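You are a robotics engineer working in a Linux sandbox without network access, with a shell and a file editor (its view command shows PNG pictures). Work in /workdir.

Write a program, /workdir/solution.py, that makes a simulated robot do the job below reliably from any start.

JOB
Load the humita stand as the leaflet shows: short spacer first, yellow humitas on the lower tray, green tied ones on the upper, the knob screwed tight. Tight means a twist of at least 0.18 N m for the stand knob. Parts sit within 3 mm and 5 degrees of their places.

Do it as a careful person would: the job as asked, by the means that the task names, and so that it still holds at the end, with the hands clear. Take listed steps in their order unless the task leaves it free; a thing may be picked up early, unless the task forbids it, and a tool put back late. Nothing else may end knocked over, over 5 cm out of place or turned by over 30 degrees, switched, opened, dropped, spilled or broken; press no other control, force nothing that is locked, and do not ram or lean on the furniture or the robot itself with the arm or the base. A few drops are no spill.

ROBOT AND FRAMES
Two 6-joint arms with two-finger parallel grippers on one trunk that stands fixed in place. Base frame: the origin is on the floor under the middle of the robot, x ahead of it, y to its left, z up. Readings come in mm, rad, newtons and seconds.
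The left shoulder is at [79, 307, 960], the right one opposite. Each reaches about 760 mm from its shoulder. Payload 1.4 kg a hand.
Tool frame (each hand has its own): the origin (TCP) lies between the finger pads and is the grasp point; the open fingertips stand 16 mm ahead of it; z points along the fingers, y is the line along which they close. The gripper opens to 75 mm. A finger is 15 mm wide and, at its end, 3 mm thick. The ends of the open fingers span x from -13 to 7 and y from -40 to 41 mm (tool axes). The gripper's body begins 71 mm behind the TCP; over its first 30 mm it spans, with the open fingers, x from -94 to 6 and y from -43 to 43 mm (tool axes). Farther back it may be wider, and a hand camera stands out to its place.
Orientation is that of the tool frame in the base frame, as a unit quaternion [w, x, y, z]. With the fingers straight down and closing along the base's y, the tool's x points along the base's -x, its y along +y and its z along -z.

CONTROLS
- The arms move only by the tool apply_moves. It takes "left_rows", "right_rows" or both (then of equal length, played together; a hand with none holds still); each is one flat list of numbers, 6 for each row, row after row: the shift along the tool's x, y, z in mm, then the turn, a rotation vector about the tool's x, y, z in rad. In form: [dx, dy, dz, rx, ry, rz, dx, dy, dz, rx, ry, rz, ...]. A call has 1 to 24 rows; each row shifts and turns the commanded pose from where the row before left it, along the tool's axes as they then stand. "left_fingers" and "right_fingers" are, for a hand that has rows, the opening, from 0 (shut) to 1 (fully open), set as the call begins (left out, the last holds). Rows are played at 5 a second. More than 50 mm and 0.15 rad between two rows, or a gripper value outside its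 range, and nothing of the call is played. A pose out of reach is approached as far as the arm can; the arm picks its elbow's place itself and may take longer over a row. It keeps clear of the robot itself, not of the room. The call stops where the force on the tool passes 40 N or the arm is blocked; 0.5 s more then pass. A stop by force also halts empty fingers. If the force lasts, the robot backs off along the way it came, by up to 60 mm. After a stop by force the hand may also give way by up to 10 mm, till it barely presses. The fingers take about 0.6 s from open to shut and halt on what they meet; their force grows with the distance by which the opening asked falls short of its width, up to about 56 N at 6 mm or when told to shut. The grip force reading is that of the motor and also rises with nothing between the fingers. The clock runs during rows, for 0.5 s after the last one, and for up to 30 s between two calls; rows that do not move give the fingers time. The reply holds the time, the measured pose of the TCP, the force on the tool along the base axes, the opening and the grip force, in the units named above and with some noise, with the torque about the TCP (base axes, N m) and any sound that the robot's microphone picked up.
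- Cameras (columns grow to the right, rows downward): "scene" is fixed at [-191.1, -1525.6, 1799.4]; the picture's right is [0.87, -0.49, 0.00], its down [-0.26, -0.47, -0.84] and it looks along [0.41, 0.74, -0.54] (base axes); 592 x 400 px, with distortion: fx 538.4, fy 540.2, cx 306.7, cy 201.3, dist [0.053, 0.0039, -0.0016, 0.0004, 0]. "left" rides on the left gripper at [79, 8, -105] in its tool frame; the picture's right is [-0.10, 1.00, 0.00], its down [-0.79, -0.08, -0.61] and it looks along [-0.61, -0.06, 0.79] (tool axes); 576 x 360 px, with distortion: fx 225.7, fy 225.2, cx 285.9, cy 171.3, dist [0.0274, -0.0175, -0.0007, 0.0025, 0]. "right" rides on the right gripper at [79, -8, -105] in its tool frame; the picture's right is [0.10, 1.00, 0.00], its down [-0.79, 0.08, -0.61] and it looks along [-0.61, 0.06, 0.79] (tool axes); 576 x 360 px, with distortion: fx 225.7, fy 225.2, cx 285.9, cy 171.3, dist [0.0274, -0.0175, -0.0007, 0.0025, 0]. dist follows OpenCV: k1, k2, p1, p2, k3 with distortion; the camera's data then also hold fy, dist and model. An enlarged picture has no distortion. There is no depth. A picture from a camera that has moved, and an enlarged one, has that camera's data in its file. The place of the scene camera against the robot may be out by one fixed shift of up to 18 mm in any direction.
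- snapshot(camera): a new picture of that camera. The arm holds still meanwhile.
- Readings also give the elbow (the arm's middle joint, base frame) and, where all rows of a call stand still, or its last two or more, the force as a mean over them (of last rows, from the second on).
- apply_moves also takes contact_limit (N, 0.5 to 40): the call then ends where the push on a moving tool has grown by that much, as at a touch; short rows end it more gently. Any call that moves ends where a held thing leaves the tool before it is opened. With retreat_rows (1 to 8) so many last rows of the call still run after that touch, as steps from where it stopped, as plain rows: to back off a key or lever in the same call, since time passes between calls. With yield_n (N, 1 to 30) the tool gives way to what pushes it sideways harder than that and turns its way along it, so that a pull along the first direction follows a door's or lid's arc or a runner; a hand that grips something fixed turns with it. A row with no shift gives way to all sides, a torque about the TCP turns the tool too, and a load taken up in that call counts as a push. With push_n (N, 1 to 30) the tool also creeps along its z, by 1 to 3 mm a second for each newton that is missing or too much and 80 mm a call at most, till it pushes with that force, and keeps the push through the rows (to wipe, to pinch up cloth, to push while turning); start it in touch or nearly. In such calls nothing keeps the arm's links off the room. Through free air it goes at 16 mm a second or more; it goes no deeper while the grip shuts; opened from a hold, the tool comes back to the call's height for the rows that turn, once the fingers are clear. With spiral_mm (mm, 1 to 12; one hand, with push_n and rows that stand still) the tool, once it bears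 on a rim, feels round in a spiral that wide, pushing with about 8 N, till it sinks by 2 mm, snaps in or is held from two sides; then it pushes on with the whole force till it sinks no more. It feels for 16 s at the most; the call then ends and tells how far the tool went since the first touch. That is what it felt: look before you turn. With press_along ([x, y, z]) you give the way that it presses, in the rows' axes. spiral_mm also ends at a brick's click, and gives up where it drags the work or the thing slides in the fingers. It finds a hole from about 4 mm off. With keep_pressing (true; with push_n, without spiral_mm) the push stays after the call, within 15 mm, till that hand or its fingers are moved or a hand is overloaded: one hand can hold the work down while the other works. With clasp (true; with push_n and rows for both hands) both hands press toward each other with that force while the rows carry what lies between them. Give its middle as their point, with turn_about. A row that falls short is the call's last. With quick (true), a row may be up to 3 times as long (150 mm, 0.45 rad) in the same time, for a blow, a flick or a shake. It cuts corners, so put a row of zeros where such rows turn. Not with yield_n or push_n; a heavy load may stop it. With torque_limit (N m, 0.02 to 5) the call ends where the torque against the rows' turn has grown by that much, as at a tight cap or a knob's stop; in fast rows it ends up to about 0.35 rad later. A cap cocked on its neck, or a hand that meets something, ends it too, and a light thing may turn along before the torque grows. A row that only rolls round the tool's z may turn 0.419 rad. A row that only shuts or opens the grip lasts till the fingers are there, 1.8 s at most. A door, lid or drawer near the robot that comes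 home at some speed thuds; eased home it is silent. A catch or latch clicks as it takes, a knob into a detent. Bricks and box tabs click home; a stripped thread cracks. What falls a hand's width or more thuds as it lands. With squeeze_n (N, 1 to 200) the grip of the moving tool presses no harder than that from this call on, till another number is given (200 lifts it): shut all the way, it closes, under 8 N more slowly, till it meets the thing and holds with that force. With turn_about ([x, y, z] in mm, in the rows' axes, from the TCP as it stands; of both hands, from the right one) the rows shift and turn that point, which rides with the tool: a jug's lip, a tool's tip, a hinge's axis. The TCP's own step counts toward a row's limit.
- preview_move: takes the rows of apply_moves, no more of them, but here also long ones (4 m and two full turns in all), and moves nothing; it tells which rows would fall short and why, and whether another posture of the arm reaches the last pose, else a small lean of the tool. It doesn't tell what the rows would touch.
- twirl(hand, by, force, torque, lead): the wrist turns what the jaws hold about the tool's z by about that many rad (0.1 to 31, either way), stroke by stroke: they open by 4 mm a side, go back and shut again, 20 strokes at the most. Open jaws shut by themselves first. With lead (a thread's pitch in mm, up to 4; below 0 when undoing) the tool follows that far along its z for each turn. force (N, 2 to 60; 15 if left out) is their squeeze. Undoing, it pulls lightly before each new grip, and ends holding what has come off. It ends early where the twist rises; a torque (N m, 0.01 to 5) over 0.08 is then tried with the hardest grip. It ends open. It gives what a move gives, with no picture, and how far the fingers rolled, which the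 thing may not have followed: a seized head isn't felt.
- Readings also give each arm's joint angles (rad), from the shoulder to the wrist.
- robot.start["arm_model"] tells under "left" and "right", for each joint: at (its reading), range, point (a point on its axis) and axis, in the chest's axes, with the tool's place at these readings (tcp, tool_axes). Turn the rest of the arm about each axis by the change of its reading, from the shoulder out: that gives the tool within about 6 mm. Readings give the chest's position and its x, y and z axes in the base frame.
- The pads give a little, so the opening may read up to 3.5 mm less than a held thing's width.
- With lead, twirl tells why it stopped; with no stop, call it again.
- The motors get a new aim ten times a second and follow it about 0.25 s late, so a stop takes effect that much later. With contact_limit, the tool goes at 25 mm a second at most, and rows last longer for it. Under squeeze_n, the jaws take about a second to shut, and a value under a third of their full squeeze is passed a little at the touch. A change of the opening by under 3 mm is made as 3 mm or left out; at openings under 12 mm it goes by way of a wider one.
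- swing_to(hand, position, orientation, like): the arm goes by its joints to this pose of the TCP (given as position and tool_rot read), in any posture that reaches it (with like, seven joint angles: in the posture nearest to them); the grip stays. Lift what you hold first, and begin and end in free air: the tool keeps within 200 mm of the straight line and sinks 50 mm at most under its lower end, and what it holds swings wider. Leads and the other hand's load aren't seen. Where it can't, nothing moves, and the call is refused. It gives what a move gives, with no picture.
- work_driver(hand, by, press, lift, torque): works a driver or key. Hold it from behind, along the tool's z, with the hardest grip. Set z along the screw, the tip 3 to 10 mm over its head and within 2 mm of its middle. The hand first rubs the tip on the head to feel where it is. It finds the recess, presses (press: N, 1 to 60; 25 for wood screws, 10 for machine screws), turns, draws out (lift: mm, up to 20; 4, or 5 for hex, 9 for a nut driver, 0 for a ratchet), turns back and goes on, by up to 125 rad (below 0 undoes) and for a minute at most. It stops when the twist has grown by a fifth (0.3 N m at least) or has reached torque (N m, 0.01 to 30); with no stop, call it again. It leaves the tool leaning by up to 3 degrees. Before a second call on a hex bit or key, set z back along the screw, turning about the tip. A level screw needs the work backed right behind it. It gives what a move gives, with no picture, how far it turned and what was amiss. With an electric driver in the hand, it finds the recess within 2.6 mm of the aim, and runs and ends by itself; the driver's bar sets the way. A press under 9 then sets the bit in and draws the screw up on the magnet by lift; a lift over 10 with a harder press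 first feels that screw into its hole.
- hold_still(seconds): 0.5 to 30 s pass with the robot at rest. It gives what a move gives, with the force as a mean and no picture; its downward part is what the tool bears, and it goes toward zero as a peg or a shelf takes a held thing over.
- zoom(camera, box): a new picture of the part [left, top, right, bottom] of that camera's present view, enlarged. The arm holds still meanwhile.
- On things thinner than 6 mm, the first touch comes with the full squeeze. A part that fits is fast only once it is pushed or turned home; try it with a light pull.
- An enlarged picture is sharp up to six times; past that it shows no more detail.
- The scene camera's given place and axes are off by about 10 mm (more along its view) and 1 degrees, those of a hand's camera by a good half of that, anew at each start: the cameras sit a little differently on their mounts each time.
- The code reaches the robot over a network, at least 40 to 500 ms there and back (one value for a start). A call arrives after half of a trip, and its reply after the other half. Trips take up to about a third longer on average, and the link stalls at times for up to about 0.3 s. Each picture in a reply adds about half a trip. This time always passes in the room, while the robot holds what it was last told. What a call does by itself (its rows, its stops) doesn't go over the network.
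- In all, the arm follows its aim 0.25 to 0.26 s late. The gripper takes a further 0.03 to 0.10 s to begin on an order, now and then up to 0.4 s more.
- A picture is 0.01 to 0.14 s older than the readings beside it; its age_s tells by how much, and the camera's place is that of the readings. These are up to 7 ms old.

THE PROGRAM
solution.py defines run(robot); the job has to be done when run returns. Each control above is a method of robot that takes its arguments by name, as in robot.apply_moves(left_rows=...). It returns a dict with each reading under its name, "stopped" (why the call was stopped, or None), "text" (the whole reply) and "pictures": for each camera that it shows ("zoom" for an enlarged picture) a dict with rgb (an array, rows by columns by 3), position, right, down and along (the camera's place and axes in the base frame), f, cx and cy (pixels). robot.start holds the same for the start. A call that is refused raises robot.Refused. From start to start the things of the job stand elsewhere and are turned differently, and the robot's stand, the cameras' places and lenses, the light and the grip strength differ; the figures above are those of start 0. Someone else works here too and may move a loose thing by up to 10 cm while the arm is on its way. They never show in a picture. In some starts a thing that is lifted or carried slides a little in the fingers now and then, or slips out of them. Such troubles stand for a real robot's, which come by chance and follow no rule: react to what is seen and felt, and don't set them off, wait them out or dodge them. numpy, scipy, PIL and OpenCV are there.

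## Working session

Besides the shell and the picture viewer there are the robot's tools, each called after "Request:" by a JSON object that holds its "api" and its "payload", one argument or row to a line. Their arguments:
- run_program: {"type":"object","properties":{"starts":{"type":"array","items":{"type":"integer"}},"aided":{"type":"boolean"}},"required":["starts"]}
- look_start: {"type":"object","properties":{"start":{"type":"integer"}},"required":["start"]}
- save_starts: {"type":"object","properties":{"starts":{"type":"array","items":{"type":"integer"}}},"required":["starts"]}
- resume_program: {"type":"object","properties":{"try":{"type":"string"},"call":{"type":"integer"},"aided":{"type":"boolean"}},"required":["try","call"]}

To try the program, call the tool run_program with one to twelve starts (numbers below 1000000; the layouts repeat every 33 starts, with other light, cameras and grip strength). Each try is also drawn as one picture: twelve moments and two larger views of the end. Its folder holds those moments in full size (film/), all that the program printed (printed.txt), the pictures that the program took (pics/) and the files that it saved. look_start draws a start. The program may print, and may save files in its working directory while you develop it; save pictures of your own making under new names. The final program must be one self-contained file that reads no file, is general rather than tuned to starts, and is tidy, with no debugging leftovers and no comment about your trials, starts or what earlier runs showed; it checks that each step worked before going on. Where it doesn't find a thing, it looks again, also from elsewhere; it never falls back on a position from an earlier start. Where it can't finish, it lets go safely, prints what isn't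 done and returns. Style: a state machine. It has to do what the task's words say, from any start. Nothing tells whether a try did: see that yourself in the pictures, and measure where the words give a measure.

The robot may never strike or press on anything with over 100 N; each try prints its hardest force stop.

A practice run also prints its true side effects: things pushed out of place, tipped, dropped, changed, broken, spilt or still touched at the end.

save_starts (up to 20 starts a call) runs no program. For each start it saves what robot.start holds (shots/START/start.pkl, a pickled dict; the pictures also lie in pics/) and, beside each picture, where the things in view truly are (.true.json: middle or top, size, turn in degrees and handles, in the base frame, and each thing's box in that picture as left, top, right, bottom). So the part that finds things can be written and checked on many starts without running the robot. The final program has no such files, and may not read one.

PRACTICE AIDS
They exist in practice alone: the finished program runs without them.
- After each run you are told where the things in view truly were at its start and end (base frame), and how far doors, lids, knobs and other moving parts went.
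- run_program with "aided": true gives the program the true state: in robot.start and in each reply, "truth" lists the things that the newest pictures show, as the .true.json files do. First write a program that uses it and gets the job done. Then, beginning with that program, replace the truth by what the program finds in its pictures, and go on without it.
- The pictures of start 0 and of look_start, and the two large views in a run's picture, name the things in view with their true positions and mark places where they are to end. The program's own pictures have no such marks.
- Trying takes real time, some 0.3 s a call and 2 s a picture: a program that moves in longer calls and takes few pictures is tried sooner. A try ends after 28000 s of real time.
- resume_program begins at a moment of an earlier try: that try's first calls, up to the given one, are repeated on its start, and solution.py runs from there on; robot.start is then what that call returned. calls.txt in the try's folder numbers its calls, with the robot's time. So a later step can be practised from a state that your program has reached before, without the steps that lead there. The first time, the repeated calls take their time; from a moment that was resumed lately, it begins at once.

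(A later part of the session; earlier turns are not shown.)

```bash
cd /workdir; cat src/p4* src/p2*
```

```text
# ---------------------------------------------------------------- things, and the room they take

ROD_TOP = 146.0
HUMITAS = ('yellow humita', 'green humita')
SPACERS = ('short spacer', 'long spacer')
SMALL = HUMITAS + SPACERS + ('knob',)
COUNTS = {'board': 2, 'tray': 2, 'foot': 1, 'yellow humita': 4, 'green humita': 4, 'knob': 1, 'long spacer': 1,
          'short spacer': 1}
# Upright prisms with rounded corners: half length, half width, radius, height.
SHAPES = {'foot': [(0, 0, 70, 10), (0, 0, 7.5, ROD_TOP)], 'tray': [(0, 0, 119, 11), (0, 0, 14, 30)],
          'short spacer': [(0, 0, 12, 22)], 'long spacer': [(0, 0, 12, 36)], 'knob': [(0, 0, 18, 33)],
          'yellow humita': [(35, 12, 10, 25)], 'green humita': [(35, 12, 10, 25)], 'board': [(160, 52.5, 0, 6)]}
POCKETS = spin(2, np.arange(4) * np.pi / 2) @ upright(74.5, 0, TRAY_FLOOR, np.pi / 2)
FENCES = [(0, -26, 30, 1.25), (0, 26, 30, 1.25), (-48.5, 0, 1.25, 15), (48.5, 0, 1.25, 15)]     # middle, half sizes
TABLE_PRISM = (0, 0, 0, 5000, 5000, 0, TABLE)
BODY_PRISMS = [(0, 0, 0, 150, 435, 0, 855), (60, 300, 0, 0, 0, 55, 990), (60, -300, 0, 0, 0, 55, 990)]


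class Thing:
    """A loose thing; its pose has the origin in the middle of its underside."""

    def __init__(self, kind, T):
        self.kind, self.pose = kind, T
        self.height = SHAPES[kind][-1][3]
        self.grasp = None       # the tool's pose in the thing's frame, while it is held
        self.fitted = False     # whether it has its place on the stand
        self.layings = 0        # how often it has been laid in a pocket

    @property
    def xy(self):
        return self.pose[:2, 3]

    def prisms(self, T=None):
        """Rows of x, y, yaw, half length, half width, radius, top."""
        T = self.pose if T is None else T
        return [(T[0, 3], T[1, 3], yaw_of(T), a, b, r, T[2, 3] + h) for a, b, r, h in SHAPES[self.kind]]

    @property
    def on_table(self):
        return self.pose[2, 3] < TABLE + 10

    def rim(self, z=0.0, grow=0.0):
        """Points round its footprint, in its own frame."""
        a, b, r, _ = SHAPES[self.kind][0]
        points = ring(r + grow + 1e-3, z, 12 if r < 30 else 36) @ spin(2, 0.01)[:3, :3]
        points[:, :2] += np.sign(points[:, :2]) * (a, b)
        return np.vstack([points, (points + np.roll(points, 1, 0)) / 2]) if a else points

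    def hull(self, margin=0.0, T=None):
        """Points round its body, in the base frame."""
        points = np.vstack([self.rim(0, margin), self.rim(min(self.height, 36), margin)])
        return apply(self.pose if T is None else T, points)

    def underside(self):
        """Spheres (x, y, z, radius) that stand for it while it is carried."""
        rim = self.rim()
        scales = np.arange(1, 0, -20 / norm(rim[0]))
        points = np.vstack([rim * s for s in scales])
        return np.c_[points, np.zeros(len(points))]


def side_gap(x, y, prism):
    """Level distance of points from a prism; negative inside."""
    px, py, yaw, length, width, radius = map(float, prism[:6])
    dx, dy = x - px, y - py
    if not length:
        return np.sqrt(dx * dx + dy * dy) - radius
    c, s = float(np.cos(yaw)), float(np.sin(yaw))
    u, v = np.abs(dx * c + dy * s) - length, np.abs(dy * c - dx * s) - width
    return np.sqrt(np.maximum(u, 0) ** 2 + np.maximum(v, 0) ** 2) + np.minimum(np.maximum(u, v), 0) - radius


def side_gaps(points, prisms):
    """Level distance of each point from the nearest prism."""
    x, y = (np.array(points[..., k], 'f4') for k in range(2))
    return functools.reduce(np.minimum, (side_gap(x, y, prism) for prism in prisms), np.full(x.shape, np.inf, 'f4'))


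def gaps(points, prisms, far=100.0):
    """Distance of each point from the nearest prism, as far as it is less than far."""
    x, y, z = (np.array(points[..., k], 'f4') for k in range(3))
    least, low, high = np.full(x.shape, far, 'f4'), (x.min(), y.min()), (x.max(), y.max())
    lowest = z.min()
    for prism in prisms:
        if (lowest < prism[6] + far and norm(np.clip(prism[:2], low, high) - prism[:2])
                < np.hypot(prism[3], prism[4]) + prism[5] + far):
            side, above = side_gap(x, y, prism), z - float(prism[6])
            least = np.minimum(least, np.sqrt(np.maximum(side, 0) ** 2 + np.maximum(above, 0) ** 2)
                               + np.minimum(np.maximum(side, above), 0))
    return least


def sphere_gap(spheres, prisms):
    """Least gap between a set of spheres and the prisms."""
    return (gaps(spheres, prisms) - spheres[..., 3]).min(-1)


def hidden(eye, points, prisms):
    """Whether the line of sight from an eye to each point passes through one of the prisms."""
    way = eye[..., None, :] - points
    return gaps(points[:, None] + np.geomspace(0.003, 0.9, 60)[:, None] * way[..., None, :], prisms, 2).min(-1) < 1


def carry(T, spheres):
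    centres = apply(T, spheres[:, :3])
    return np.concatenate([centres, np.broadcast_to(spheres[:, 3:], centres.shape[:-1] + (1,))], -1)


# A finger's cross-sections: z, its edge at -x, its thickness.
FINGER = np.array([(16, -13, 3), (8, -17, 5), (0, -23, 7), (-10, -31, 10), (-20, -40, 13), (-35, -55, 17),
                   (-50, -70, 21), (-62, -94, 23)], float)


def finger_points(opening, side):
    return np.array([(x, side * (opening / 2 + y), z) for z, back, thick in FINGER
                     for x, y in ((7, 0), (7, thick), ((7 + back) / 2, thick), (back, thick / 2), (back, 0))])


@functools.lru_cache(64)
def hand_spheres(side, opening):
    fingers = np.vstack([finger_points(opening, 1), finger_points(opening, -1)])
    body = [(x, y, -78, 15) for x in (-82, -57, -32, -7) for y in (-30, -10, 10, 30)]
    motor = [(-44, 0, z, 30) for z in (-110, -140)]
    camera = [(x, 4 * SIGN[side], -122, 9) for x in (5, 25, 45, 62)] + [(90, 8 * SIGN[side], -121, 19)]
    return np.vstack([np.c_[fingers, np.zeros(len(fingers))], body, motor, camera])


def arm_spheres(side, T, opening):
    """Spheres that cover hand, wrist and forearm at these tool poses."""
    frames = chain(side, inverse(side, T))
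    return np.concatenate([carry(T, hand_spheres(side, opening)),
                           carry(frames[4], np.array([(-55, 0, 0, 36), (0, 0, 0, 36), (55, 0, 0, 36)], float)),
                           carry(frames[2], np.array([(0, 0, z, 42) for z in (100, 150, 200, FORE)]))], -2)


def body_gap(side, q):
    """Gap between the hand and the robot's own body, as the robot reckons it from its readings."""
    return sphere_gap(carry(forward(side, q), hand_spheres(side, 75)[-17:]), BODY_PRISMS)


class World:
    """What is known of the table: its things and how far back it is free."""

    def __init__(self, things=(), back=520.0, corners=None):
        self.things, self.back, self.corners = list(things), back, corners

    def changed(self, without=(), plus=()):
        """A world to plan in, with some things taken away and others added."""
        return World([t for t in self.things if t not in without] + list(plus), self.back, self.corners)

    def inside_table(self, points):
        """How far points lie inside the table top's edges."""
        along = np.roll(self.corners, -1, 0) - self.corners
        inward = along[:, ::-1] * (1, -1) / norm(along, axis=1, keepdims=True)
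        inward *= np.sign(((self.corners.mean(0) - self.corners) * inward).sum(1, keepdims=True))
        return (points[..., :2] @ inward.T - (self.corners * inward).sum(1)).min(-1)

    def support(self, kind, T):
        """Height at which a thing rests here, and whether it lies aslant on a board's edge."""
        boards, tray = [b.prisms()[0] for b in self.of('board')], self.top_tray()
        if tray and kind in SMALL and norm(T[:2, 3] - tray.xy) < 112 and T[2, 3] > TABLE + 20:
            return apply(tray.pose, apply(inv(tray.pose), T[:3, 3]) * (1, 1, 0) + TRAY_FLOOR * UP)[2], True
        if kind == 'board' or not boards:
            return TABLE, False
        rim = Thing(kind, T).rim(grow=-4)
        share = (side_gaps(apply(T, np.vstack([rim, 0.6 * rim, 0.3 * rim])), boards) < 0).mean()
        if kind not in HUMITAS:
            return TABLE + 6 * (share > 0.5), False
        return TABLE + min(6, 40 * share, 2.5 + 6 * share), 0 < share < 0.7

    def of(self, *kinds):
        return [t for t in self.things if t.kind in kinds]

    def loose(self, *kinds):
        return [t for t in self.of(*kinds) if not t.fitted]

    @property
    def begun(self):
        return any(t.fitted for t in self.things)

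    def on_stand(self):
        return [t for t in self.things if t.kind == 'foot' or not t.on_table]

    def top_tray(self):
        return max((t for t in self.of('tray') if t.fitted), key=lambda t: t.pose[2, 3], default=None)

    def move_stand(self, T):
        """Give the foot a new pose, and all that it carries with it."""
        move = T @ inv(self.of('foot')[0].pose)
        for thing in self.on_stand():
            thing.pose = move @ thing.pose

    def move_top_tray(self, T):
        """Give the top tray a new pose; the stand beneath shifts with it, and what lies on it also turns."""
        tray = self.top_tray()
        self.move_stand(shift(*T[:2, 3] - tray.xy) @ self.of('foot')[0].pose)
        move, floor = T @ inv(tray.pose), tray.pose[2, 3] - 10
        for thing in [tray] + [t for t in self.of(*HUMITAS) if t.pose[2, 3] > floor]:
            thing.pose = move @ thing.pose

    def prisms(self, without=()):
        room = [TABLE_PRISM, *BODY_PRISMS, (self.back + 525, 0, 0, 500, 2000, 0, TABLE + 70),
                (self.back + 560, 0, 0, 500, 2000, 0, 1500)]
        return room + [p for t in self.things if t not in without for p in t.prisms()]

    def clearance(self, arm, T, opening, without=(), held=None):
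        """Least gap between the arm, with what it holds, and everything else."""
        spheres = arm_spheres(arm.side, T, opening)
        if held:
            spheres = np.concatenate([spheres, carry(T @ inv(held.grasp), held.underside())], -2)
        return sphere_gap(spheres, self.prisms(tuple(without) + (held,)))

    def raised(self, arm, T, z, slope=0.45):
        """T at another height, drawn toward the shoulder as far as the arm needs; a stretched arm lifts loads aslant."""
        inward = (shoulder(arm.side) - T[:3, 3]) * (1, 1, 0)
        least = max(0, min(slope * (z - T[2, 3]), norm(inward) - 550)) * (arm.weight > HEAVY)
        poses = shift(*((least + np.arange(0, 260, 6.0)) * inward[:, None] / norm(inward))) @ shift(z=z - T[2, 3]) @ T
        elbow = arm.cal.joints(poses)[:, 2]
        return poses[np.argmax(elbow > min(Q_MIN[2] + 0.1, max(arm.cal.joints(T)[2], Q_MIN[2]) - 0.02))]

    def route(self, arm, T, margin=16.0):
        """Joint waypoints to T: up, across and down, as low as is safe."""
        start, width = arm.tool, max(arm.width, arm.opening)
        ends = self.clearance(arm, np.array([start, T]), width, held=arm.held)
        across = np.r_[np.zeros(4), np.ones(24), np.zeros(5)][:, None]
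        for slope, z in itertools.product((0.45, 0), np.arange(min(start[2, 3], T[2, 3]), 1120, 15)):
            a, b = self.raised(arm, start, max(z, start[2, 3]), slope), self.raised(arm, T, max(z, T[2, 3]), 0)
            q = arm.cal.joints(np.array([start + (a - start) * k / 5 for k in range(1, 6)]
                                        + [b + (T - b) * k / 5 for k in range(6)]))
            path = np.clip(np.vstack([q[:4], np.linspace(q[4], q[5], 24), q[6:]]), Q_MIN - 0.02, Q_MAX + 0.02)
            poses = arm.cal.tool(path)
            way = norm(poses[:, None, :3, 3] - [start[:3, 3], T[:3, 3]], axis=2)
            need = np.minimum(margin, (ends - 1.5 + 0.5 * way * across).min(1))
            if (self.clearance(arm, poses, width, held=arm.held) > need).all():
                return path
        raise Trouble('no free way for the %s arm' % arm.side)

    def barriers(self, T):
        """Prisms of the fences, the hub and the rod, if they may hide a part of a thing at this pose."""
        tray = self.top_tray()
        if not tray or T[2, 3] < tray.pose[2, 3] - 10:
            return []
        fences = [(*apply(P, (x, y, 0))[:2], yaw_of(P), a, b, 0, apply(P, (x, y, 8))[2])
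                  for P in tray.pose @ POCKETS for x, y, a, b in FENCES]
        return fences + [t.prisms()[-1] for t in [tray] + self.of('foot') if norm(t.xy - T[:2, 3]) > 20]

    def viewpoint(self, arm, target, distance, steep, turn=0.0, without=(), spread=15.0):
        """Tool pose from which the camera sees a point above the fingers, and the cost of that compromise.

        Best is the given distance and elevation, from the side of the shoulder turned by turn."""
        bearing = heading(target - shoulder(arm.side))
        far, rise, side, ahead = grid(distance * np.array([0.8, 1, 1.25, 1.6]), deg(np.arange(20, 81, 10)),
                                      deg(np.arange(-75, 76, 15)), deg([11, 18, 25]))
        turned = pointing(bearing + side, np.pi / 2 - rise - ahead)
        eye = target - far[:, None] * np.c_[np.cos(rise) * np.cos(bearing + side),
                                            np.cos(rise) * np.sin(bearing + side), -np.sin(rise)]
        poses = shift(*(eye - apply(turned, [arm.cal.mount[:3, 3]])[:, 0]).T) @ turned
        q = arm.cal.joints(poses)
        cost = (np.abs(np.log(far / distance)) * 2 + np.abs(rise - steep) * 2 + np.abs(side - turn) * 1.5
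                + np.abs(ahead - deg(18)) + norm(q - arm.q, axis=1) * 0.15 + 100 * (joint_room(q) < 0.05)
                + 100 * (body_gap(arm.side, q) < 15))
        best = np.argsort(cost)[:120]
        points = target + ring(spread, 0, 8)
        seen = apply(inv(poses[best] @ arm.cal.mount), points)
        prisms = [p for t in self.things if t not in without for p in t.prisms()] + BODY_PRISMS
        lost = hidden(eye[best], points, prisms) | (seen[..., 1] < -0.7 * seen[..., 2])
        cost = cost[best] + 100 * (self.clearance(arm, poses[best], 75, held=arm.held) < 20) + 4 * lost.mean(1)
        return poses[best[cost.argmin()]], cost.min()
# ---------------------------------------------------------------- the arm's true pose

CAMERA_MOUNT = {'left': pose((79.3, 7.7, -104.2), (-0.496, -0.548, 1.602)),
                'right': pose((79.1, -7.7, -104.0), (-0.533, -0.484, 1.4155))}
STIFFNESS = np.array([80, 80, 80, 10, 10, 10.0])                 # N m / rad
FRICTION = np.array([5.5, 7, 7.5, 10.8, 11, 10.5]) * 1e-3        # lag of a moving joint without load
FRICTION_GROWTH = np.array([0, 1.7, 1.7, 8, 8, 0]) * 1e-3        # and for each N m that it bears
DROOP = np.array([0, 3.4, 3.3, -1, 0, 0]) * 1e-3
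BACKLASH = np.array([2.7, 1.5, 0.8, 1.4, 1.8, 0.9]) * 1e-3
MOST_SAG = 62.0                                                  # a greater lead of the command counts as a blocked arm
HEAVY = 2.0                                                      # from this weight on, a load bends the arm much
MID_POSTURE = np.array([0, 0.7, 1.3, 0.9, 0, 0])


class Calibration:
    """How the true tool and camera poses follow from an arm's joint readings."""

    PARTS = dict(base_turn=[0.015] * 3, base_shift=[15.0] * 3, mount_turn=[0.012] * 3,
                 mount_shift=[4.0] * 3, offset=[1e-4] + [0.045] * 5, gain=[0.005] * 5 + [0.001],
                 sag=[1e-6, 0.001, 0.001, 0.01, 0.01, 0.003], backlash=[0.0005] * 6)
    SPREAD = np.concatenate(list(PARTS.values()))

    def __init__(self, side, x=None):
        self.side = side
        self.x = np.zeros(len(self.SPREAD)) if x is None else x
        ends = np.cumsum([len(v) for v in self.PARTS.values()])
        self.part = dict(zip(self.PARTS, np.split(self.x * self.SPREAD, ends[:-1])))
        centre = shoulder(side) + (400, 0, -150)
        self.base = pose(centre + self.part['base_shift'], self.part['base_turn']) @ shift(*-centre)
        self.mount = pose(self.part['mount_shift'], self.part['mount_turn']) @ CAMERA_MOUNT[side]

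    def torque(self, q):
        """Rough torque of the arm's own weight at each joint."""
        hand = -0.009 * jacobian(self.side, q, (-34, 0, -96))[..., 2, :]
        fore = 2.5 * np.sin(q[..., 1] + q[..., 2] - ELBOW_BEND)
        hand[..., 1] += fore + 6.2 * np.sin(q[..., 1])
        hand[..., 2] += fore
        return hand

    def error(self, q, torque, play):
        p = self.part
        return (p['offset'] + p['gain'] * (q - MID_POSTURE) + p['sag'] * torque
                - (BACKLASH + p['backlash']) * play)

    def tool(self, q, play=0.0, torque=None):
        torque = self.torque(q) if torque is None else torque
        return self.base @ forward(self.side, q + self.error(q, torque, play))

    def joints(self, T, play=0.0):
        """Joint readings at which the tool truly has pose T."""
        true = inverse(self.side, inv(self.base) @ T)
        q = true - self.part['offset']
        return true - self.error(q, self.torque(q), play)


# ---------------------------------------------------------------- moving an arm

class Trouble(Exception):
    """A step did not work out as it should."""


class Unseen(Trouble):
    """A thing does not show where it should."""


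def play_after(play, path):
    """Where the joints sit in their backlash once they have gone this way."""
    for step in np.diff(path, axis=0):
        play = np.clip(play + step / np.maximum(BACKLASH, 0.002), -1, 1)
    return play


class Arm:
    """Joint-space control of one soft arm, with its friction and the sag under a load made good."""

    def __init__(self, robot, side):
        self.robot, self.side = robot, side
        self.cal = Calibration(side)
        self.q = None
        self.play = np.zeros(6)             # where each joint sits in its backlash, -1 to 1
        self.weight = 0.0                   # of what the hand holds
        self.push = np.zeros(3)             # the force that the hand is to exert besides
        self.held = None
        self.opening = 75.0
        self.samples, self.table_colour = [], None      # pictures of the table, and its colour in them
        self.read(robot.start)
        self.command = self.q.copy()
        self.anchored = False               # whether the robot's own aim is known to equal the command

    def read(self, reply):
        side, s = self.side, SIGN[self.side]
        j = reply[side + '_joint angles']
        q = np.array([-s * j[0], j[1], j[3], j[4], -s * (j[5] - np.pi / 2), -s * j[6]])
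        J = jacobian(side, q)[:3]
        miss = reply[side + '_position'] - forward(side, q)[:3, 3]
        q += J.T @ np.linalg.solve(J @ J.T + 200.0 ** 2 * np.eye(3), miss)
        if self.q is not None:
            self.play = play_after(self.play, [self.q, q])
        self.q = q
        self.force = np.array(reply[side + '_contact_force'])
        self.moment = np.array(reply[side + '_moment'])
        self.width = reply[side + '_gripper_width']
        self.clock = reply['clock']
        self.reply = reply

    @property
    def tool(self):
        return self.cal.tool(self.q, self.play)

    def load(self, q):
        """Torque at each joint from the push, and from as much of the held weight as the arm can bear."""
        J = jacobian(self.side, q)[..., :3, :] * 1e-3
        give = norm(J @ (J[..., 2, :] / STIFFNESS)[..., None], axis=-2) * 1e3
        return -np.minimum(self.weight, MOST_SAG / give) * J[..., 2, :] - self.push @ J

    def sag(self, q):
        """What the command needs beyond the joints' angles to hold them there, friction apart."""
        return -self.load(q) / STIFFNESS - DROOP

    def friction(self, q):
        return FRICTION + FRICTION_GROWTH * np.abs(self.cal.torque(q) + self.load(q))

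    @property
    def lag(self):
        """How far the command is ahead of the joints, beyond what the load explains."""
        return self.command - self.q - self.sag(self.q)

    def anchor(self):
        """Give the arm an absolute aim, so that the commanded pose is known from here on."""
        aim = np.clip(self.command if self.anchored else self.q + self.sag(self.q), COMMAND_MIN, COMMAND_MAX)
        T, s = forward(self.side, aim), SIGN[self.side]
        x, y, z, w = Rotation.from_matrix(T[:3, :3]).as_quat().tolist()
        like = np.array([-s * aim[0], aim[1], 0, aim[2], aim[3], np.pi / 2 - s * aim[4], -s * aim[5]])
        try:
            self.read(self.robot.swing_to(hand=self.side, position=T[:3, 3].tolist(),
                                          orientation=[w, x, y, z], like=like.tolist()))
        except self.robot.Refused:
            return
        self.command, self.anchored = aim, not self.reply['stopped']

    def send(self, commands, wait=0, opening=None, **options):
        """Play joint commands as rows. Returns why the arm did not get through them, or None."""
        if not self.anchored:
            self.anchor()
        steps = []
        for q in np.clip(np.reshape(commands, (-1, 6)), COMMAND_MIN, COMMAND_MAX):
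            before = steps[-1] if steps else self.command
            move = inv(forward(self.side, before)) @ forward(self.side, q)
            count = int(max(norm(move[:3, 3]) / 44, norm(turn_of(move)) / 0.135)) + 1
            steps += [before + (q - before) * k / count for k in range(1, count + 1)]
        steps += [steps[-1] if steps else self.command] * wait
        if opening is not None:
            self.opening = opening
            options[self.side + '_fingers'] = float(np.clip(opening / 75, 0, 1))
        for part in np.array_split(steps, (len(steps) + 23) // 24):
            poses = forward(self.side, np.vstack([self.command, part]))
            moves = inv(poses[:-1]) @ poses[1:]
            rows = np.round(np.c_[moves[:, :3, 3], turn_of(moves)], 7)
            self.read(self.robot.apply_moves(**{self.side + '_rows': rows.ravel().tolist()}, **options))
            self.command = part[-1]
            why = self.reply['stopped'] or next((key for key in self.reply if 'out of reach' in key), None)
            if why:
                self.command, self.anchored = self.q.copy(), False
                return why
        return None

    def commands(self, rows):
        """Commands that draw the joints, against their friction, through these angles."""
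        lead, last, commands = self.lag, self.q.copy(), []
        for q, sag, friction in zip(rows, self.sag(rows), self.friction(rows)):
            moved = np.abs(q - last) > 0.0015
            lead = np.where(moved, 0.95 * friction * np.sign(q - last), lead)
            last = np.where(moved, q, last)
            commands.append(last + lead + sag)
        return commands

    def follow(self, waypoints, speed=200.0, wait=0, **options):
        """Move through joint waypoints, starting and ending gently."""
        if not self.anchored:
            self.anchor()
        path = np.vstack([self.q, waypoints])
        fine = np.vstack([np.linspace(a, b, 6, endpoint=False) for a, b in zip(path, path[1:])] + [path[-1]])
        length = np.r_[0, np.cumsum(np.maximum(norm(np.diff(forward(self.side, fine)[:, :3, 3], axis=0), axis=1),
                                               norm(np.diff(fine, axis=0), axis=1) * 200) + 1e-6)]
        count = int(length[-1] / (speed / 5)) + 1
        weights = np.ones(count + 2 * (count > 1))
        weights[0], weights[-1] = 0.6, 0.25
        weights[-2:-1] = 0.6
        marks = np.cumsum(weights) / weights.sum() * length[-1]
        rows = np.stack([np.interp(marks, length, fine[:, j]) for j in range(6)], -1)
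        play, why = self.play, self.send(self.commands(rows), wait, **options)
        if not why:
            self.play = play_after(play, np.vstack([path[0], rows + np.outer(marks / marks[-1], self.q - rows[-1])]))
        return why

    def through(self, poses):
        """Joint waypoints for a series of tool poses that begins near the present one."""
        q = self.cal.joints(poses, self.play)
        return self.cal.joints(poses, np.clip(self.play + (q - self.q) / np.maximum(2 * BACKLASH, 0.004), -1, 1))

    def glide(self, T, speed=60.0, wait=0, **options):
        """Move the tool in a straight line."""
        start = self.tool
        turn, way = turn_of(inv(start) @ T), T[:3, 3] - start[:3, 3]
        count = int(max(norm(way) / 12, norm(turn) / 0.1)) + 1
        path = self.through(np.array([shift(*way * k / count) @ start @ pose(turn=turn * k / count)
                                      for k in range(1, count + 1)]))
        if joint_room(path).min() < -0.17:
            raise Trouble('a pose is out of reach')
        why = self.follow(path, speed, wait, **options)
        if why and 'out of reach' in why:
            why = self.follow(path[norm(path - self.q, axis=1).argmin():], speed, wait, **options)
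        self.check_hold()
        if why and 'out of reach' not in why:
            raise Trouble('the %s arm was stopped: %s' % (self.side, why))

    def miss(self, T, point=(0, 0, 0), axes=3):
        """How far a point of the tool is from where it would be at pose T; with two axes, height apart."""
        return norm((apply(T, point) - apply(self.tool, point))[:axes])

    def reaches(self, poses):
        return joint_room(self.cal.joints(poses)).min() > -0.16

    def settle(self, T, level=0.8, height=1.5, turn=deg(1.0), point=(0, 0, 0), tries=6):
        """Correct the tool's pose till a point of it is within the tolerances. True on success."""
        scale = 1 / np.array([level, level, height, turn, turn, turn])
        boost = np.zeros(6)
        for attempt in range(tries + 1):
            now = self.tool
            miss = np.r_[apply(T, point) - apply(now, point), turn_of(T @ inv(now))] * scale
            if max(norm(miss[:2]), abs(miss[2]), norm(miss[3:])) < 1:
                return True
            if attempt < tries:
                lag, friction, before = self.lag, self.friction(self.q), self.q.copy()
                step = self.best_step(jacobian(self.side, self.q, point) * scale[:, None], miss, lag)
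                way = np.sign(step)
                slack = np.where(way * lag > 0.5 * friction, 0.5, 1) * np.maximum(0, 0.85 * friction - way * lag)
                step += way * BACKLASH * (1 - way * self.play)
                most = 1.5 * friction + 0.008
                self.send([self.q + step + self.sag(self.q) + np.clip(lag + way * (slack + boost), -most, most)], wait=1)
                stuck = (way != 0) & (way * (self.q - before) < 0.3 * np.abs(step))
                boost = np.where(stuck, boost + 0.08 * friction, 0)
        return False

    @staticmethod
    def best_step(J, miss, lag):
        """Joint step that promises the least miss, given that each joint that moves is a little off."""
        best, best_cost = np.zeros(6), np.inf
        for use in np.array(list(itertools.product((False, True), repeat=6))[1:]):
            step = np.zeros(6)
            step[use] = np.linalg.lstsq(J[:, use], miss, rcond=None)[0]
            doubt = np.where(step * lag > 0, 0.0014, 0.0024) * use
            cost = norm(J @ step - miss) ** 2 + norm(J * doubt) ** 2
            if cost < best_cost:
                best, best_cost = step, cost
        return best

    def rest(self, rows=2, **options):
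        return self.send([], rows, **options)

    def check_hold(self):
        """Raise Trouble if the fingers are no longer as far apart as the held thing is wide."""
        if self.held and self.width < 0.6 * GRIPS[self.held.kind].width:
            raise Trouble('the %s is not in the hand' % self.part_with().kind)

    def part_with(self):
        """Count the hand as empty. Returns what it held."""
        thing, self.held, self.weight, self.push = self.held, None, 0.0, np.zeros(3)
        thing.grasp = None
        return thing
```

```bash
cd /workdir; cat src/p6*
```

```text
# ---------------------------------------------------------------- planning

PINCH = np.array([-1.0, 0.0, 9.0])      # the middle of the fingertips' pads
# Width between the fingers, height of their lowest corner, squeeze, weight, preferred tilt.
Grip = collections.namedtuple('Grip', 'width corner squeeze weight tilt')
GRIPS = {'foot': Grip(10, 96, 60, 9.5, 40), 'tray': Grip(27, 9, 60, 3.1, 42),
         'short spacer': Grip(24, 5, 30, 0.4, 42), 'long spacer': Grip(24, 13, 30, 0.6, 25),
         'knob': Grip(35, 15, 30, 0.3, 25),
         'yellow humita': Grip(44, 7.5, 4.5, 0.8, 10), 'green humita': Grip(44, 7.5, 4.5, 0.8, 10)}
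# The leaflet's order, with the height at which each part sits on the stand.
STEPS = [('short spacer', 14.0), ('tray', 36.0), ('yellow humita', 36.0 + TRAY_FLOOR), ('long spacer', 66.0),
         ('tray', 102.0), ('green humita', 102.0 + TRAY_FLOOR), ('knob', 132.0)]
OVER_FENCES = 13.0      # height of the fingers' lowest corner for a thing on a tray
THREAD_PITCH, THREAD_LENGTH = 1.25, 7.5
KNOB_FACE = deg(36)     # from one flat of the knob's head to the next
NEVER = 1000.0
TRAYS_APART = 252.0     # from here on, one tray can pass another
Transfer = collections.namedtuple('Transfer', 'cost arm thing grasp target')
Sweep = collections.namedtuple('Sweep', 'cost arm thing sense tilt target path')


def level(T):
    return upright(T[0, 3], T[1, 3], T[2, 3], yaw_of(T))


def turns(kind):
    """The turns about the vertical that leave such a thing looking the same."""
    count = 2 if kind in HUMITAS else 4 if kind in ('foot', 'tray') else 24
    return spin(2, np.arange(count) * 2 * np.pi / count)


def lean(grasp):
    """How far the fingers lean from the vertical of the thing that they hold."""
    return np.arctan2(-grasp[..., 2, 0], -grasp[..., 2, 2])


def lane(a, b, radius):
    """The prism that a disc sweeps on its way between two places."""
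    return (*(a + b) / 2, heading(b - a), norm(b - a) / 2, 0, radius, 0)


def over_rod(seat):
    """The pose at which a part that is to sit here waits above the rod's tip."""
    return shift(z=TABLE + ROD_TOP + 7 - seat[..., 2, 3]) @ seat


def release_pose(kind, seat, grasp):
    """How far a part can be lowered on the rod before the rod's tip nears the hand's body."""
    tilt = lean(grasp)
    free = (64 - 5 * np.abs(np.sin(tilt))) / np.maximum(np.cos(tilt), 0.1)
    pinch = grasp[..., 2, :3] @ PINCH + grasp[..., 2, 3]
    return shift(z=np.maximum(0, TABLE + ROD_TOP - free - pinch - seat[..., 2, 3])) @ seat


def reach_cost(arm, T):
    """How awkward tool poses are for an arm."""
    q = arm.cal.joints(T)
    room = np.delete(np.minimum(q - Q_MIN, Q_MAX - q), 2, -1).min(-1)
    elbow, body = q[..., 2], body_gap(arm.side, q)
    return (np.maximum(0, 1.0 - elbow) ** 2 * 4 + np.maximum(0, Q_MIN[2] + 0.05 - elbow) * 25
            + np.maximum(0, 0.2 - room) ** 2 * 15 + 0.15 * q[..., 4] ** 2 + 0.05 * q[..., 5] ** 2
            + np.maximum(0, 25 - body) ** 2 / 200
            + NEVER * ((room < 0.02) | (elbow < 0.38) | (elbow > Q_MAX[2] - 0.1) | (body < 8)))


def crowding_cost(world, arm, T, opening):
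    """How near the arm comes to other things, at these tool poses and on its way down to them."""
    spheres = arm_spheres(arm.side, T, opening)
    flat = [TABLE_PRISM] + [t.prisms()[0] for t in world.of('board', 'tray', 'foot')]
    tall = [p for p in world.prisms() if p not in flat + BODY_PRISMS]
    fingers = 10 * len(FINGER)
    tips, rest = sphere_gap(spheres[..., :fingers, :], flat), sphere_gap(spheres[..., fingers:, :], flat)
    others = np.minimum(sphere_gap(spheres, tall), rest)
    return np.maximum(0, 14 - others) ** 2 / 60 + NEVER * ((others < 3) | (tips < 0.5))


def openings(kind):
    """Openings for taking a thing: the usual one and a close one."""
    return GRIPS[kind].width + 20, GRIPS[kind].width + 9


def grasp_of(kind, azimuth, tilt):
    """The tool's pose in a thing's frame, with the fingers' lowest corner at the height that suits the thing."""
    height = GRIPS[kind].corner + 7 * np.cos(tilt) + np.where(tilt > 0, 8, -12) * np.sin(tilt)
    return shift(z=height) @ pointing(azimuth, tilt) @ shift(*-PINCH)


def grasps(world, arm, thing):
    """The grasps by which an arm can take a thing from where it is, with their costs."""
    if thing.grasp is not None:
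        held = [thing.grasp] if arm.held is thing else []
        return np.reshape(held, (-1, 4, 4)), np.zeros(len(held))
    grip, frame = GRIPS[thing.kind], level(thing.pose)
    count = 2 if thing.kind in HUMITAS else 24
    azimuth, tilt, extra = grid(np.arange(count) * 2 * np.pi / count,
                                deg(np.arange(-20, 71 if thing.kind == 'foot' else 61, 5)),
                                [0, 3.5] if thing.on_table else [max(0, OVER_FENCES - grip.corner)])
    options = shift(z=extra) @ grasp_of(thing.kind, azimuth, tilt)
    cost = reach_cost(arm, frame @ options) + ((tilt - deg(grip.tilt)) / deg(35)) ** 2 * 0.5 + 0.15 * extra
    if thing.kind == 'foot':
        cost += 0.8 * np.abs(wrap(azimuth, np.pi / 2))
    options, cost = options[cost < NEVER], cost[cost < NEVER]
    if len(cost):
        others = world.changed([thing])
        wide, close = (crowding_cost(others, arm, frame @ options, opening) for opening in openings(thing.kind))
        cost += np.minimum(wide, close + 0.7)
    return options[cost < NEVER], cost[cost < NEVER]


def best_placing(world, arm, thing, options, cost, targets, on_rod=False):
    """The cheapest of these grasps together with one of the target poses, or None."""
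    targets = (np.reshape(targets, (-1, 1, 4, 4)) @ turns(thing.kind)).reshape(-1, 4, 4)
    which, where = grid(np.arange(len(options)), np.arange(len(targets)))
    toward = (targets[where, :3, :3] @ options[which, :3, 1:2])[..., 0]
    ahead = np.cross(targets[where, :3, 3] - shoulder(arm.side), toward)[:, 2] > -150
    which, where = which[ahead], where[ahead]
    if not len(which):
        return None
    low = high = targets[where]
    if on_rod:
        low, high = release_pose(thing.kind, low, options[which]), over_rod(low)
    else:
        high = shift(z=15) @ low
    cost = cost[which] + np.maximum(reach_cost(arm, low @ options[which]), reach_cost(arm, high @ options[which]))
    order = np.argsort(cost)[:150]
    order = order[cost[order] < NEVER]
    if not len(order):
        return None
    stack = [t for t in world.of('foot', 'tray', *SPACERS) if on_rod and norm(t.xy - targets[0, :2, 3]) < 10]
    cost = cost[order] + crowding_cost(world.changed([thing] + stack), arm,
                                       shift(z=4) @ low[order] @ options[which[order]], openings(thing.kind)[1])
    best = order[cost.argmin()]
    return Transfer(cost.min(), arm, thing, options[which[best]], targets[where[best]]) if cost.min() < NEVER else None


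def widest_turn(world, arm, centre, grasp):
    """The longest clockwise turn that an arm can give the knob with this grasp, as its first and last yaw."""
    yaws = deg(np.arange(360, -360, -4.0))
    poses = centre @ spin(2, yaws) @ grasp
    q = arm.cal.joints(poses)
    room = np.delete(np.minimum(q - Q_MIN, Q_MAX - q), 2, -1).min(-1)
    good = ((room > 0.1) & (q[:, 2] > 0.7) & (body_gap(arm.side, q) > 20)
            & (world.clearance(arm, poses, 56, without=world.of('knob', 'foot')) > 8))
    run = max((list(run) for ok, run in itertools.groupby(range(len(yaws)), good.__getitem__) if ok),
              key=len, default=[len(yaws) // 2])
    return yaws[run[0]], yaws[run[-1]]


def knob_strokes(world, arms, centre):
    """The arm and grasp that turn the knob best, the yaw at which a stroke begins, and how far it goes."""
    options = []
    for arm, tilt in itertools.product(arms, np.arange(5, 51, 5)):
        grasp = grasp_of('knob', 0.0, deg(tilt))
        first, last = widest_turn(world, arm, centre, grasp)
        stroke = min(4, (first - last + 0.01) // KNOB_FACE) * KNOB_FACE
        merit = stroke + 0.1 * min(first - last - stroke, 0.7) - 0.006 * abs(tilt - GRIPS['knob'].tilt)
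        options.append((merit, arm, grasp, (first + last + stroke) / 2, stroke))
    best = max(options, key=lambda option: option[0])
    if not best[-1]:
        raise Trouble('no arm can turn the knob')
    return best[1:]


def cheapest(transfers):
    return min(filter(None, transfers), key=lambda t: t.cost, default=None)


def direct(world, arms, thing, targets, on_rod=False):
    """The best way to bring a thing to one of the targets in one go, or None."""
    return cheapest(best_placing(world, arm, thing, *grasps(world, arm, thing), targets, on_rod) for arm in arms)


def free_places(world, thing, keep_out):
    """Poses at which a thing could be put down, with the room round each."""
    yaws = deg(np.arange(0, 180, 15)) if thing.kind in HUMITAS else [0.0]
    x, y, yaw = grid(np.arange(200, world.back, 15.0), np.arange(-660, 661, 15.0), yaws)
    near = np.hypot(x - 60, np.abs(y) - 300)
    keep = (near > 230) & (near < 640) & (world.inside_table(np.c_[x, y]) > 30)
    places = upright(x[keep], y[keep], TABLE, yaw[keep])
    rim = apply(places, thing.rim()[::2])
    solid = [p for t in world.things if t is not thing and t.kind != 'board' for p in t.prisms()[:1]]
    room = np.minimum(side_gaps(rim, solid + keep_out).min(1), world.inside_table(rim).min(1) + 5)
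    room = np.minimum(room, side_gaps(places[:, :2, 3], solid + keep_out))
    boards = side_gaps(rim, [b.prisms()[0] for b in world.of('board')] + BODY_PRISMS)
    on_board = boards.max(1) < (2 if thing.kind in HUMITAS else -5)
    places[on_board, 2, 3] += 6
    good = (room > 14) & (on_board | (boards.min(1) > 7))
    return places[good], room[good]


def set_aside(world, arms, thing, keep_out, onward):
    """The best way to put a thing down elsewhere; onward(thing) is the cost of going on from there."""
    places, room = free_places(world, thing, keep_out)
    holds = {arm: grasps(world, arm, thing) for arm in arms}
    found = []
    for first, second in itertools.product([arm for arm in arms if len(holds[arm][1])], arms):
        guess = np.maximum(0, 35 - room) / 15 + norm(places[:, :2, 3] - thing.xy, axis=1) / 500
        for arm in (first, second):
            way = places[:, :2, 3] - shoulder(arm.side)[:2]
            askew = wrap(yaw_of(places) - heading(way), np.pi) * (thing.kind in HUMITAS)
            guess += np.maximum(0, norm(way, axis=1) + 70 * askew ** 2 - 480) ** 2 / 6000 + 0.2 * askew ** 2
        for _ in range(6):
            if not len(guess) or guess.min() > 12:
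                break
            k = guess.argmin()
            transfer = best_placing(world, first, thing, *holds[first], places[k])
            if transfer:
                cost = transfer.cost + max(0, 35 - room[k]) / 15 + norm(places[k, :2, 3] - thing.xy) / 500
                found.append(transfer._replace(cost=cost + onward(Thing(thing.kind, transfer.target))))
            guess[norm(places[:, :2, 3] - places[k, :2, 3], axis=1) < 40] = NEVER
    best = cheapest(found)
    return best if best and best.cost < NEVER else None


def remoteness(xy):
    return min(norm(xy - shoulder(side)[:2]) for side in SIGN)


def sweep(world, arm, thing, sense, tilt):
    """How the shut fingers, lying on their side, can push a far round thing sideways and ever more inward, or None."""
    xy, radius = thing.xy, SHAPES[thing.kind][0][2]
    hand = (shift(y=-sense * (radius + 7), z=GRIPS[thing.kind].corner + 7) @ pointing(0, tilt)
            @ spin(2, sense * np.pi / 2) @ shift(z=-16))
    solid = [t.prisms()[0] for t in world.things if t is not thing]
    path, turn = [], 0.0
    while remoteness(xy) > 675 and len(path) < 40:
        turns = np.clip(turn + deg(np.arange(5, -3, -1)), 0, deg(35))
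        frames = upright(*xy, TABLE, heading(xy - shoulder(arm.side)[:2]) + sense * turns)
        poses = frames @ shift(x=min(5 + 0.3 * len(path), 11)) @ hand
        k = np.argmax(arm.cal.joints(poses)[:, 2] > 0.44)
        steps = [poses[k]] if path else [shift(*-16 * sense * frames[k, :3, 1]) @ poses[k], poses[k]]
        if (not arm.reaches(poses[k]) or side_gaps(xy, solid) < radius + 14
                or world.clearance(arm, np.array(steps), 0, [thing]).min() < 6):
            break
        path, turn, xy = path + steps, turns[k], xy + 6 * sense * frames[k, :2, 1]
    if remoteness(xy) > remoteness(thing.xy) - 12:
        return None
    return Sweep(DETOUR + (remoteness(xy) - 670) / 5, arm, thing, sense, tilt, upright(*xy, TABLE), np.array(path))


DETOUR = 3.0        # what one more transfer is worth


class Plan:
    """Chooses each next transfer for a stand that is to be loaded at a given spot."""

    def __init__(self, world, arms, spot):
        self.world, self.arms, self.spot = world, arms, spot

    def step(self):
        """The index of the leaflet's step that is due; one past the last when all parts are on."""
        needed = collections.Counter()
        for k, (kind, _) in enumerate(STEPS):
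            needed[kind] += 4 if kind in HUMITAS else 1
            if sum(t.fitted for t in self.world.of(kind)) < needed[kind]:
                return k
        return len(STEPS)

    def due(self):
        """The kind of part that is to go on next, or None."""
        return STEPS[self.step()][0] if self.step() < len(STEPS) else None

    def targets(self, kind):
        """The free places on the stand for the next thing of this kind."""
        trays = sorted((t for t in self.world.of('tray') if t.fitted), key=lambda t: t.pose[2, 3])
        height = [z for k, z in STEPS if k == kind][len(trays) if kind == 'tray' else 0]
        if kind not in HUMITAS:
            return np.array([self.spot @ shift(z=height)])
        tier = HUMITAS.index(kind)
        tray = level(trays[tier].pose) if tier < len(trays) else self.spot @ shift(z=height - TRAY_FLOOR)
        return np.array([T for T in tray @ POCKETS
                         if all(norm(t.xy - T[:2, 3]) > 30 for t in self.world.of(kind) if t.fitted)])

    def world_for(self, kind):
        """The world with as much of the stand as will be there when such a thing is due."""
        stand = [Thing('foot', self.spot)]
        if kind not in ('short spacer', 'tray'):
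            stand.append(Thing('tray', self.spot @ shift(z=116 if kind in ('green humita', 'knob') else 52)))
        return self.world.changed(self.world.on_stand(), stand)

    def keep_out(self, kind):
        """Where such a thing may not lie: at the stand's spot, and on the foot's way there."""
        return [(*self.spot[:2, 3], 0, 0, 0, 85 if kind == 'short spacer' else 125, 0)] + [
            lane(foot.xy, self.spot[:2, 3], 80) for foot in self.world.loose('foot')]

    def onward(self, thing, source):
        """The cost of taking a thing from its place to the stand, when its turn has come."""
        holds = [(arm, *grasps(self.world_for(thing.kind).changed([source]), arm, thing)) for arm in self.arms]
        costs = []
        for target in self.targets(thing.kind):
            transfer = cheapest(best_placing(World(back=self.world.back), arm, thing, options, cost, target,
                                             thing.kind not in HUMITAS) for arm, options, cost in holds)
            costs.append(transfer.cost if transfer else NEVER)
        if any(len(cost) for _, _, cost in holds) and min(costs) >= NEVER:
            return 3 * DETOUR
        return min(costs)

    def aside(self, thing, keep_out=(), helps=lambda moved: True):
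        return set_aside(self.world, self.arms, thing, self.keep_out(thing.kind) + list(keep_out),
                         lambda moved: self.onward(moved, thing) if helps(moved) else NEVER)

    def in_the_way(self):
        """Things that lie where the stand will be, or that could not be taken once it is there."""
        found = []
        for thing in self.world.loose(*SMALL):
            if side_gaps(apply(thing.pose, thing.rim()), self.keep_out(thing.kind)).min() < 5:
                found.append(thing)
            else:
                alone = self.world_for(thing.kind).changed(self.world.loose(*SMALL))
                now = self.world.changed(self.world.loose(*SMALL))
                later, sooner = (min(grasps(w, arm, thing)[1].min(initial=NEVER) for arm in self.arms)
                                 for w in (alone, now))
                if later > sooner + 2 * DETOUR:
                    found.append(thing)
        return found

    def within_reach(self, thing, without=(), plus=()):
        return any(len(grasps(self.world.changed(without, plus), arm, thing)[1]) for arm in self.arms)

    def too_far(self):
        """The spacers and the knob, as far as no hand gets to them."""
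        return [t for t in self.world.loose(*SPACERS, 'knob')
                if remoteness(t.xy) > 680 and not self.within_reach(t, self.world.things)]

    def unblock(self, things):
        """Set aside a neighbour that keeps the hand from one of these things."""
        for thing in things:
            neighbours = [t for t in self.world.loose(*SMALL) if t is not thing and norm(t.xy - thing.xy) < 260]
            if self.within_reach(thing) or not self.within_reach(thing, neighbours):
                continue
            for group in itertools.chain(*(itertools.combinations(neighbours, count) for count in (1, 2))):
                if self.within_reach(thing, group):
                    transfer = cheapest(self.aside(t, [(*thing.xy, 0, 0, 0, 200, 0)],
                                                   lambda moved: self.within_reach(thing, group, [moved]))
                                        for t in group)
                    if transfer:
                        return transfer
        raise Trouble('no way to move the ' + things[0].kind)

    def bring(self, things, targets):
        """The next transfer that brings one of these things to a target, and whether it gets there."""
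        kind = things[0].kind
        on_rod = kind not in HUMITAS
        best = cheapest(direct(self.world, self.arms, t, targets, on_rod) for t in things)
        if best and best.cost < 2 * DETOUR:
            return best, True

        def onward(thing, source):
            transfer = direct(self.world.changed([source]), self.arms, thing, targets, on_rod)
            return transfer.cost if transfer else NEVER

        relay = cheapest(set_aside(self.world, self.arms, t, self.keep_out(kind), lambda moved: onward(moved, t))
                         for t in things)
        if best and (not relay or best.cost < relay.cost + DETOUR):
            return best, True
        return relay or self.unblock(things), False

    def placing_foot(self):
        """The next transfer toward having the foot at its spot, and whether it is that last one."""
        things = sorted(self.in_the_way(), key=lambda t: t.xy[0])
        if things:
            return next(filter(None, map(self.aside, things)), None) or self.unblock(things), False
        foot, = self.world.of('foot')
        transfer = direct(self.world, self.arms, foot, self.spot)
        return (transfer, True) if transfer else (self.unblock([foot]), False)

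    def loading(self):
        """The next transfer toward the leaflet's step that is due, and whether it ends on the stand."""
        kind = self.due()
        targets, things = self.targets(kind), self.world.loose(kind)
        for thing in self.world.loose(*SMALL):
            if not thing.on_table and thing.kind == kind:
                return self.bring([thing], targets[norm(targets[:, :2, 3] - thing.xy, axis=1).argmin()])
            if not thing.on_table:
                return self.aside(thing) or self.unblock([thing]), False
        if not things:
            raise Trouble('cannot find the ' + kind)
        away = [min(norm(T[:3, 3] - shoulder(arm.side)) for arm in self.arms) for T in targets]
        if kind == 'tray':
            beneath = [t for t in things if norm(t.xy - self.spot[:2, 3]) < TRAYS_APART]
            barring = [min(things, key=lambda t: norm(t.xy - far.xy)) for far in self.too_far()]
            things = beneath or barring or things
        return self.bring(things, targets[np.argmax(away)])

    def next(self):
        """What is to be done next, and whether a part gets to its place by that."""
        drawing = cheapest(sweep(self.world, *option) for option in
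                           itertools.product(self.arms, self.too_far(), (1, -1), deg([60, 63, 66])))
        if drawing:
            return drawing, False
        return self.placing_foot() if self.world.loose('foot') else self.loading()


def rehearse(world, arms, spot, limit):
    """The cost of the whole job with the stand at this spot, as far as it stays under a limit."""
    world = World([copy.copy(t) for t in world.things], world.back, world.corners)
    plan, total = Plan(world, arms, spot), 0.0
    if not world.loose('foot'):
        world.move_stand(spot)
    try:
        while total < limit and plan.due():
            transfer, arrives = plan.next()
            transfer.thing.pose, transfer.thing.fitted = transfer.target, arrives
            total += transfer.cost + DETOUR
    except Trouble:
        pass
    return NEVER - plan.step() if plan.due() else total


def stand_spots(world, arms):
    """Spots for the stand, the most promising first."""
    x, y = grid(np.arange(250, world.back, 8.0), np.arange(-640, 641, 8.0))
    xy = np.c_[x, y]
    away = np.array([norm(xy - shoulder(arm.side)[:2], axis=1) for arm in arms])
    trays = np.sort(np.array([norm(xy - t.xy, axis=1) for t in world.of('tray')]), 0)
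    good = (world.inside_table(xy) > 80) & (trays[0] > 205) & (trays[1] > 255) & (away.min(0) < 600)
    xy, away = xy[good], away[:, good]
    ways = np.linspace(xy, world.of('foot')[0].xy, 12, endpoint=False)
    good = side_gaps(ways, [t.prisms()[0] for t in world.of('board', 'tray')]).min(0) > 78
    xy, away, ways = xy[good], away[:, good], ways[:, good]
    guess = (np.maximum(0, away.min(0) - 440) ** 2 + np.maximum(0, 400 - away.min(0)) ** 2) / 900
    for thing in world.of(*SMALL, 'tray'):
        far = np.array([norm(thing.xy - shoulder(arm.side)[:2]) for arm in arms])[:, None]
        limits = (580, 540) if thing.kind in HUMITAS else (700, 630)
        relayed = ((far > limits[0]) | (away > limits[1])).all(0)
        apart = side_gaps(ways, thing.prisms()[:1])
        blocking = ((apart[0] < 130) | (apart.min(0) < 85)) & (thing.kind != 'tray')
        guess += (relayed | blocking) * DETOUR * (4 if thing.kind == 'tray' else 1.5)
    while len(guess) and guess.min() < NEVER:
        k = guess.argmin()
        bearings = np.array([heading(xy[k] - shoulder(arm.side)[:2]) for arm in arms])
        share = np.exp(-np.maximum(0, away[:, k] - away[:, k].min()) / 60)
        yield upright(*xy[k], TABLE, np.angle((share * np.exp(4j * bearings)).sum()) / 4 + np.pi / 4)
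        guess[norm(xy - xy[k], axis=1) < 45] = NEVER


def choose_spot(world, arms):
    best, least = None, NEVER + 1
    for count, spot in enumerate(itertools.islice(stand_spots(world, arms), 12)):
        if count > 3 and least < NEVER / 2:
            break
        cost = rehearse(world, arms, spot, min(least, 130))
        if cost < least:
            best, least = spot, cost
    if best is None:
        raise Trouble('no room for the stand')
    return best
```

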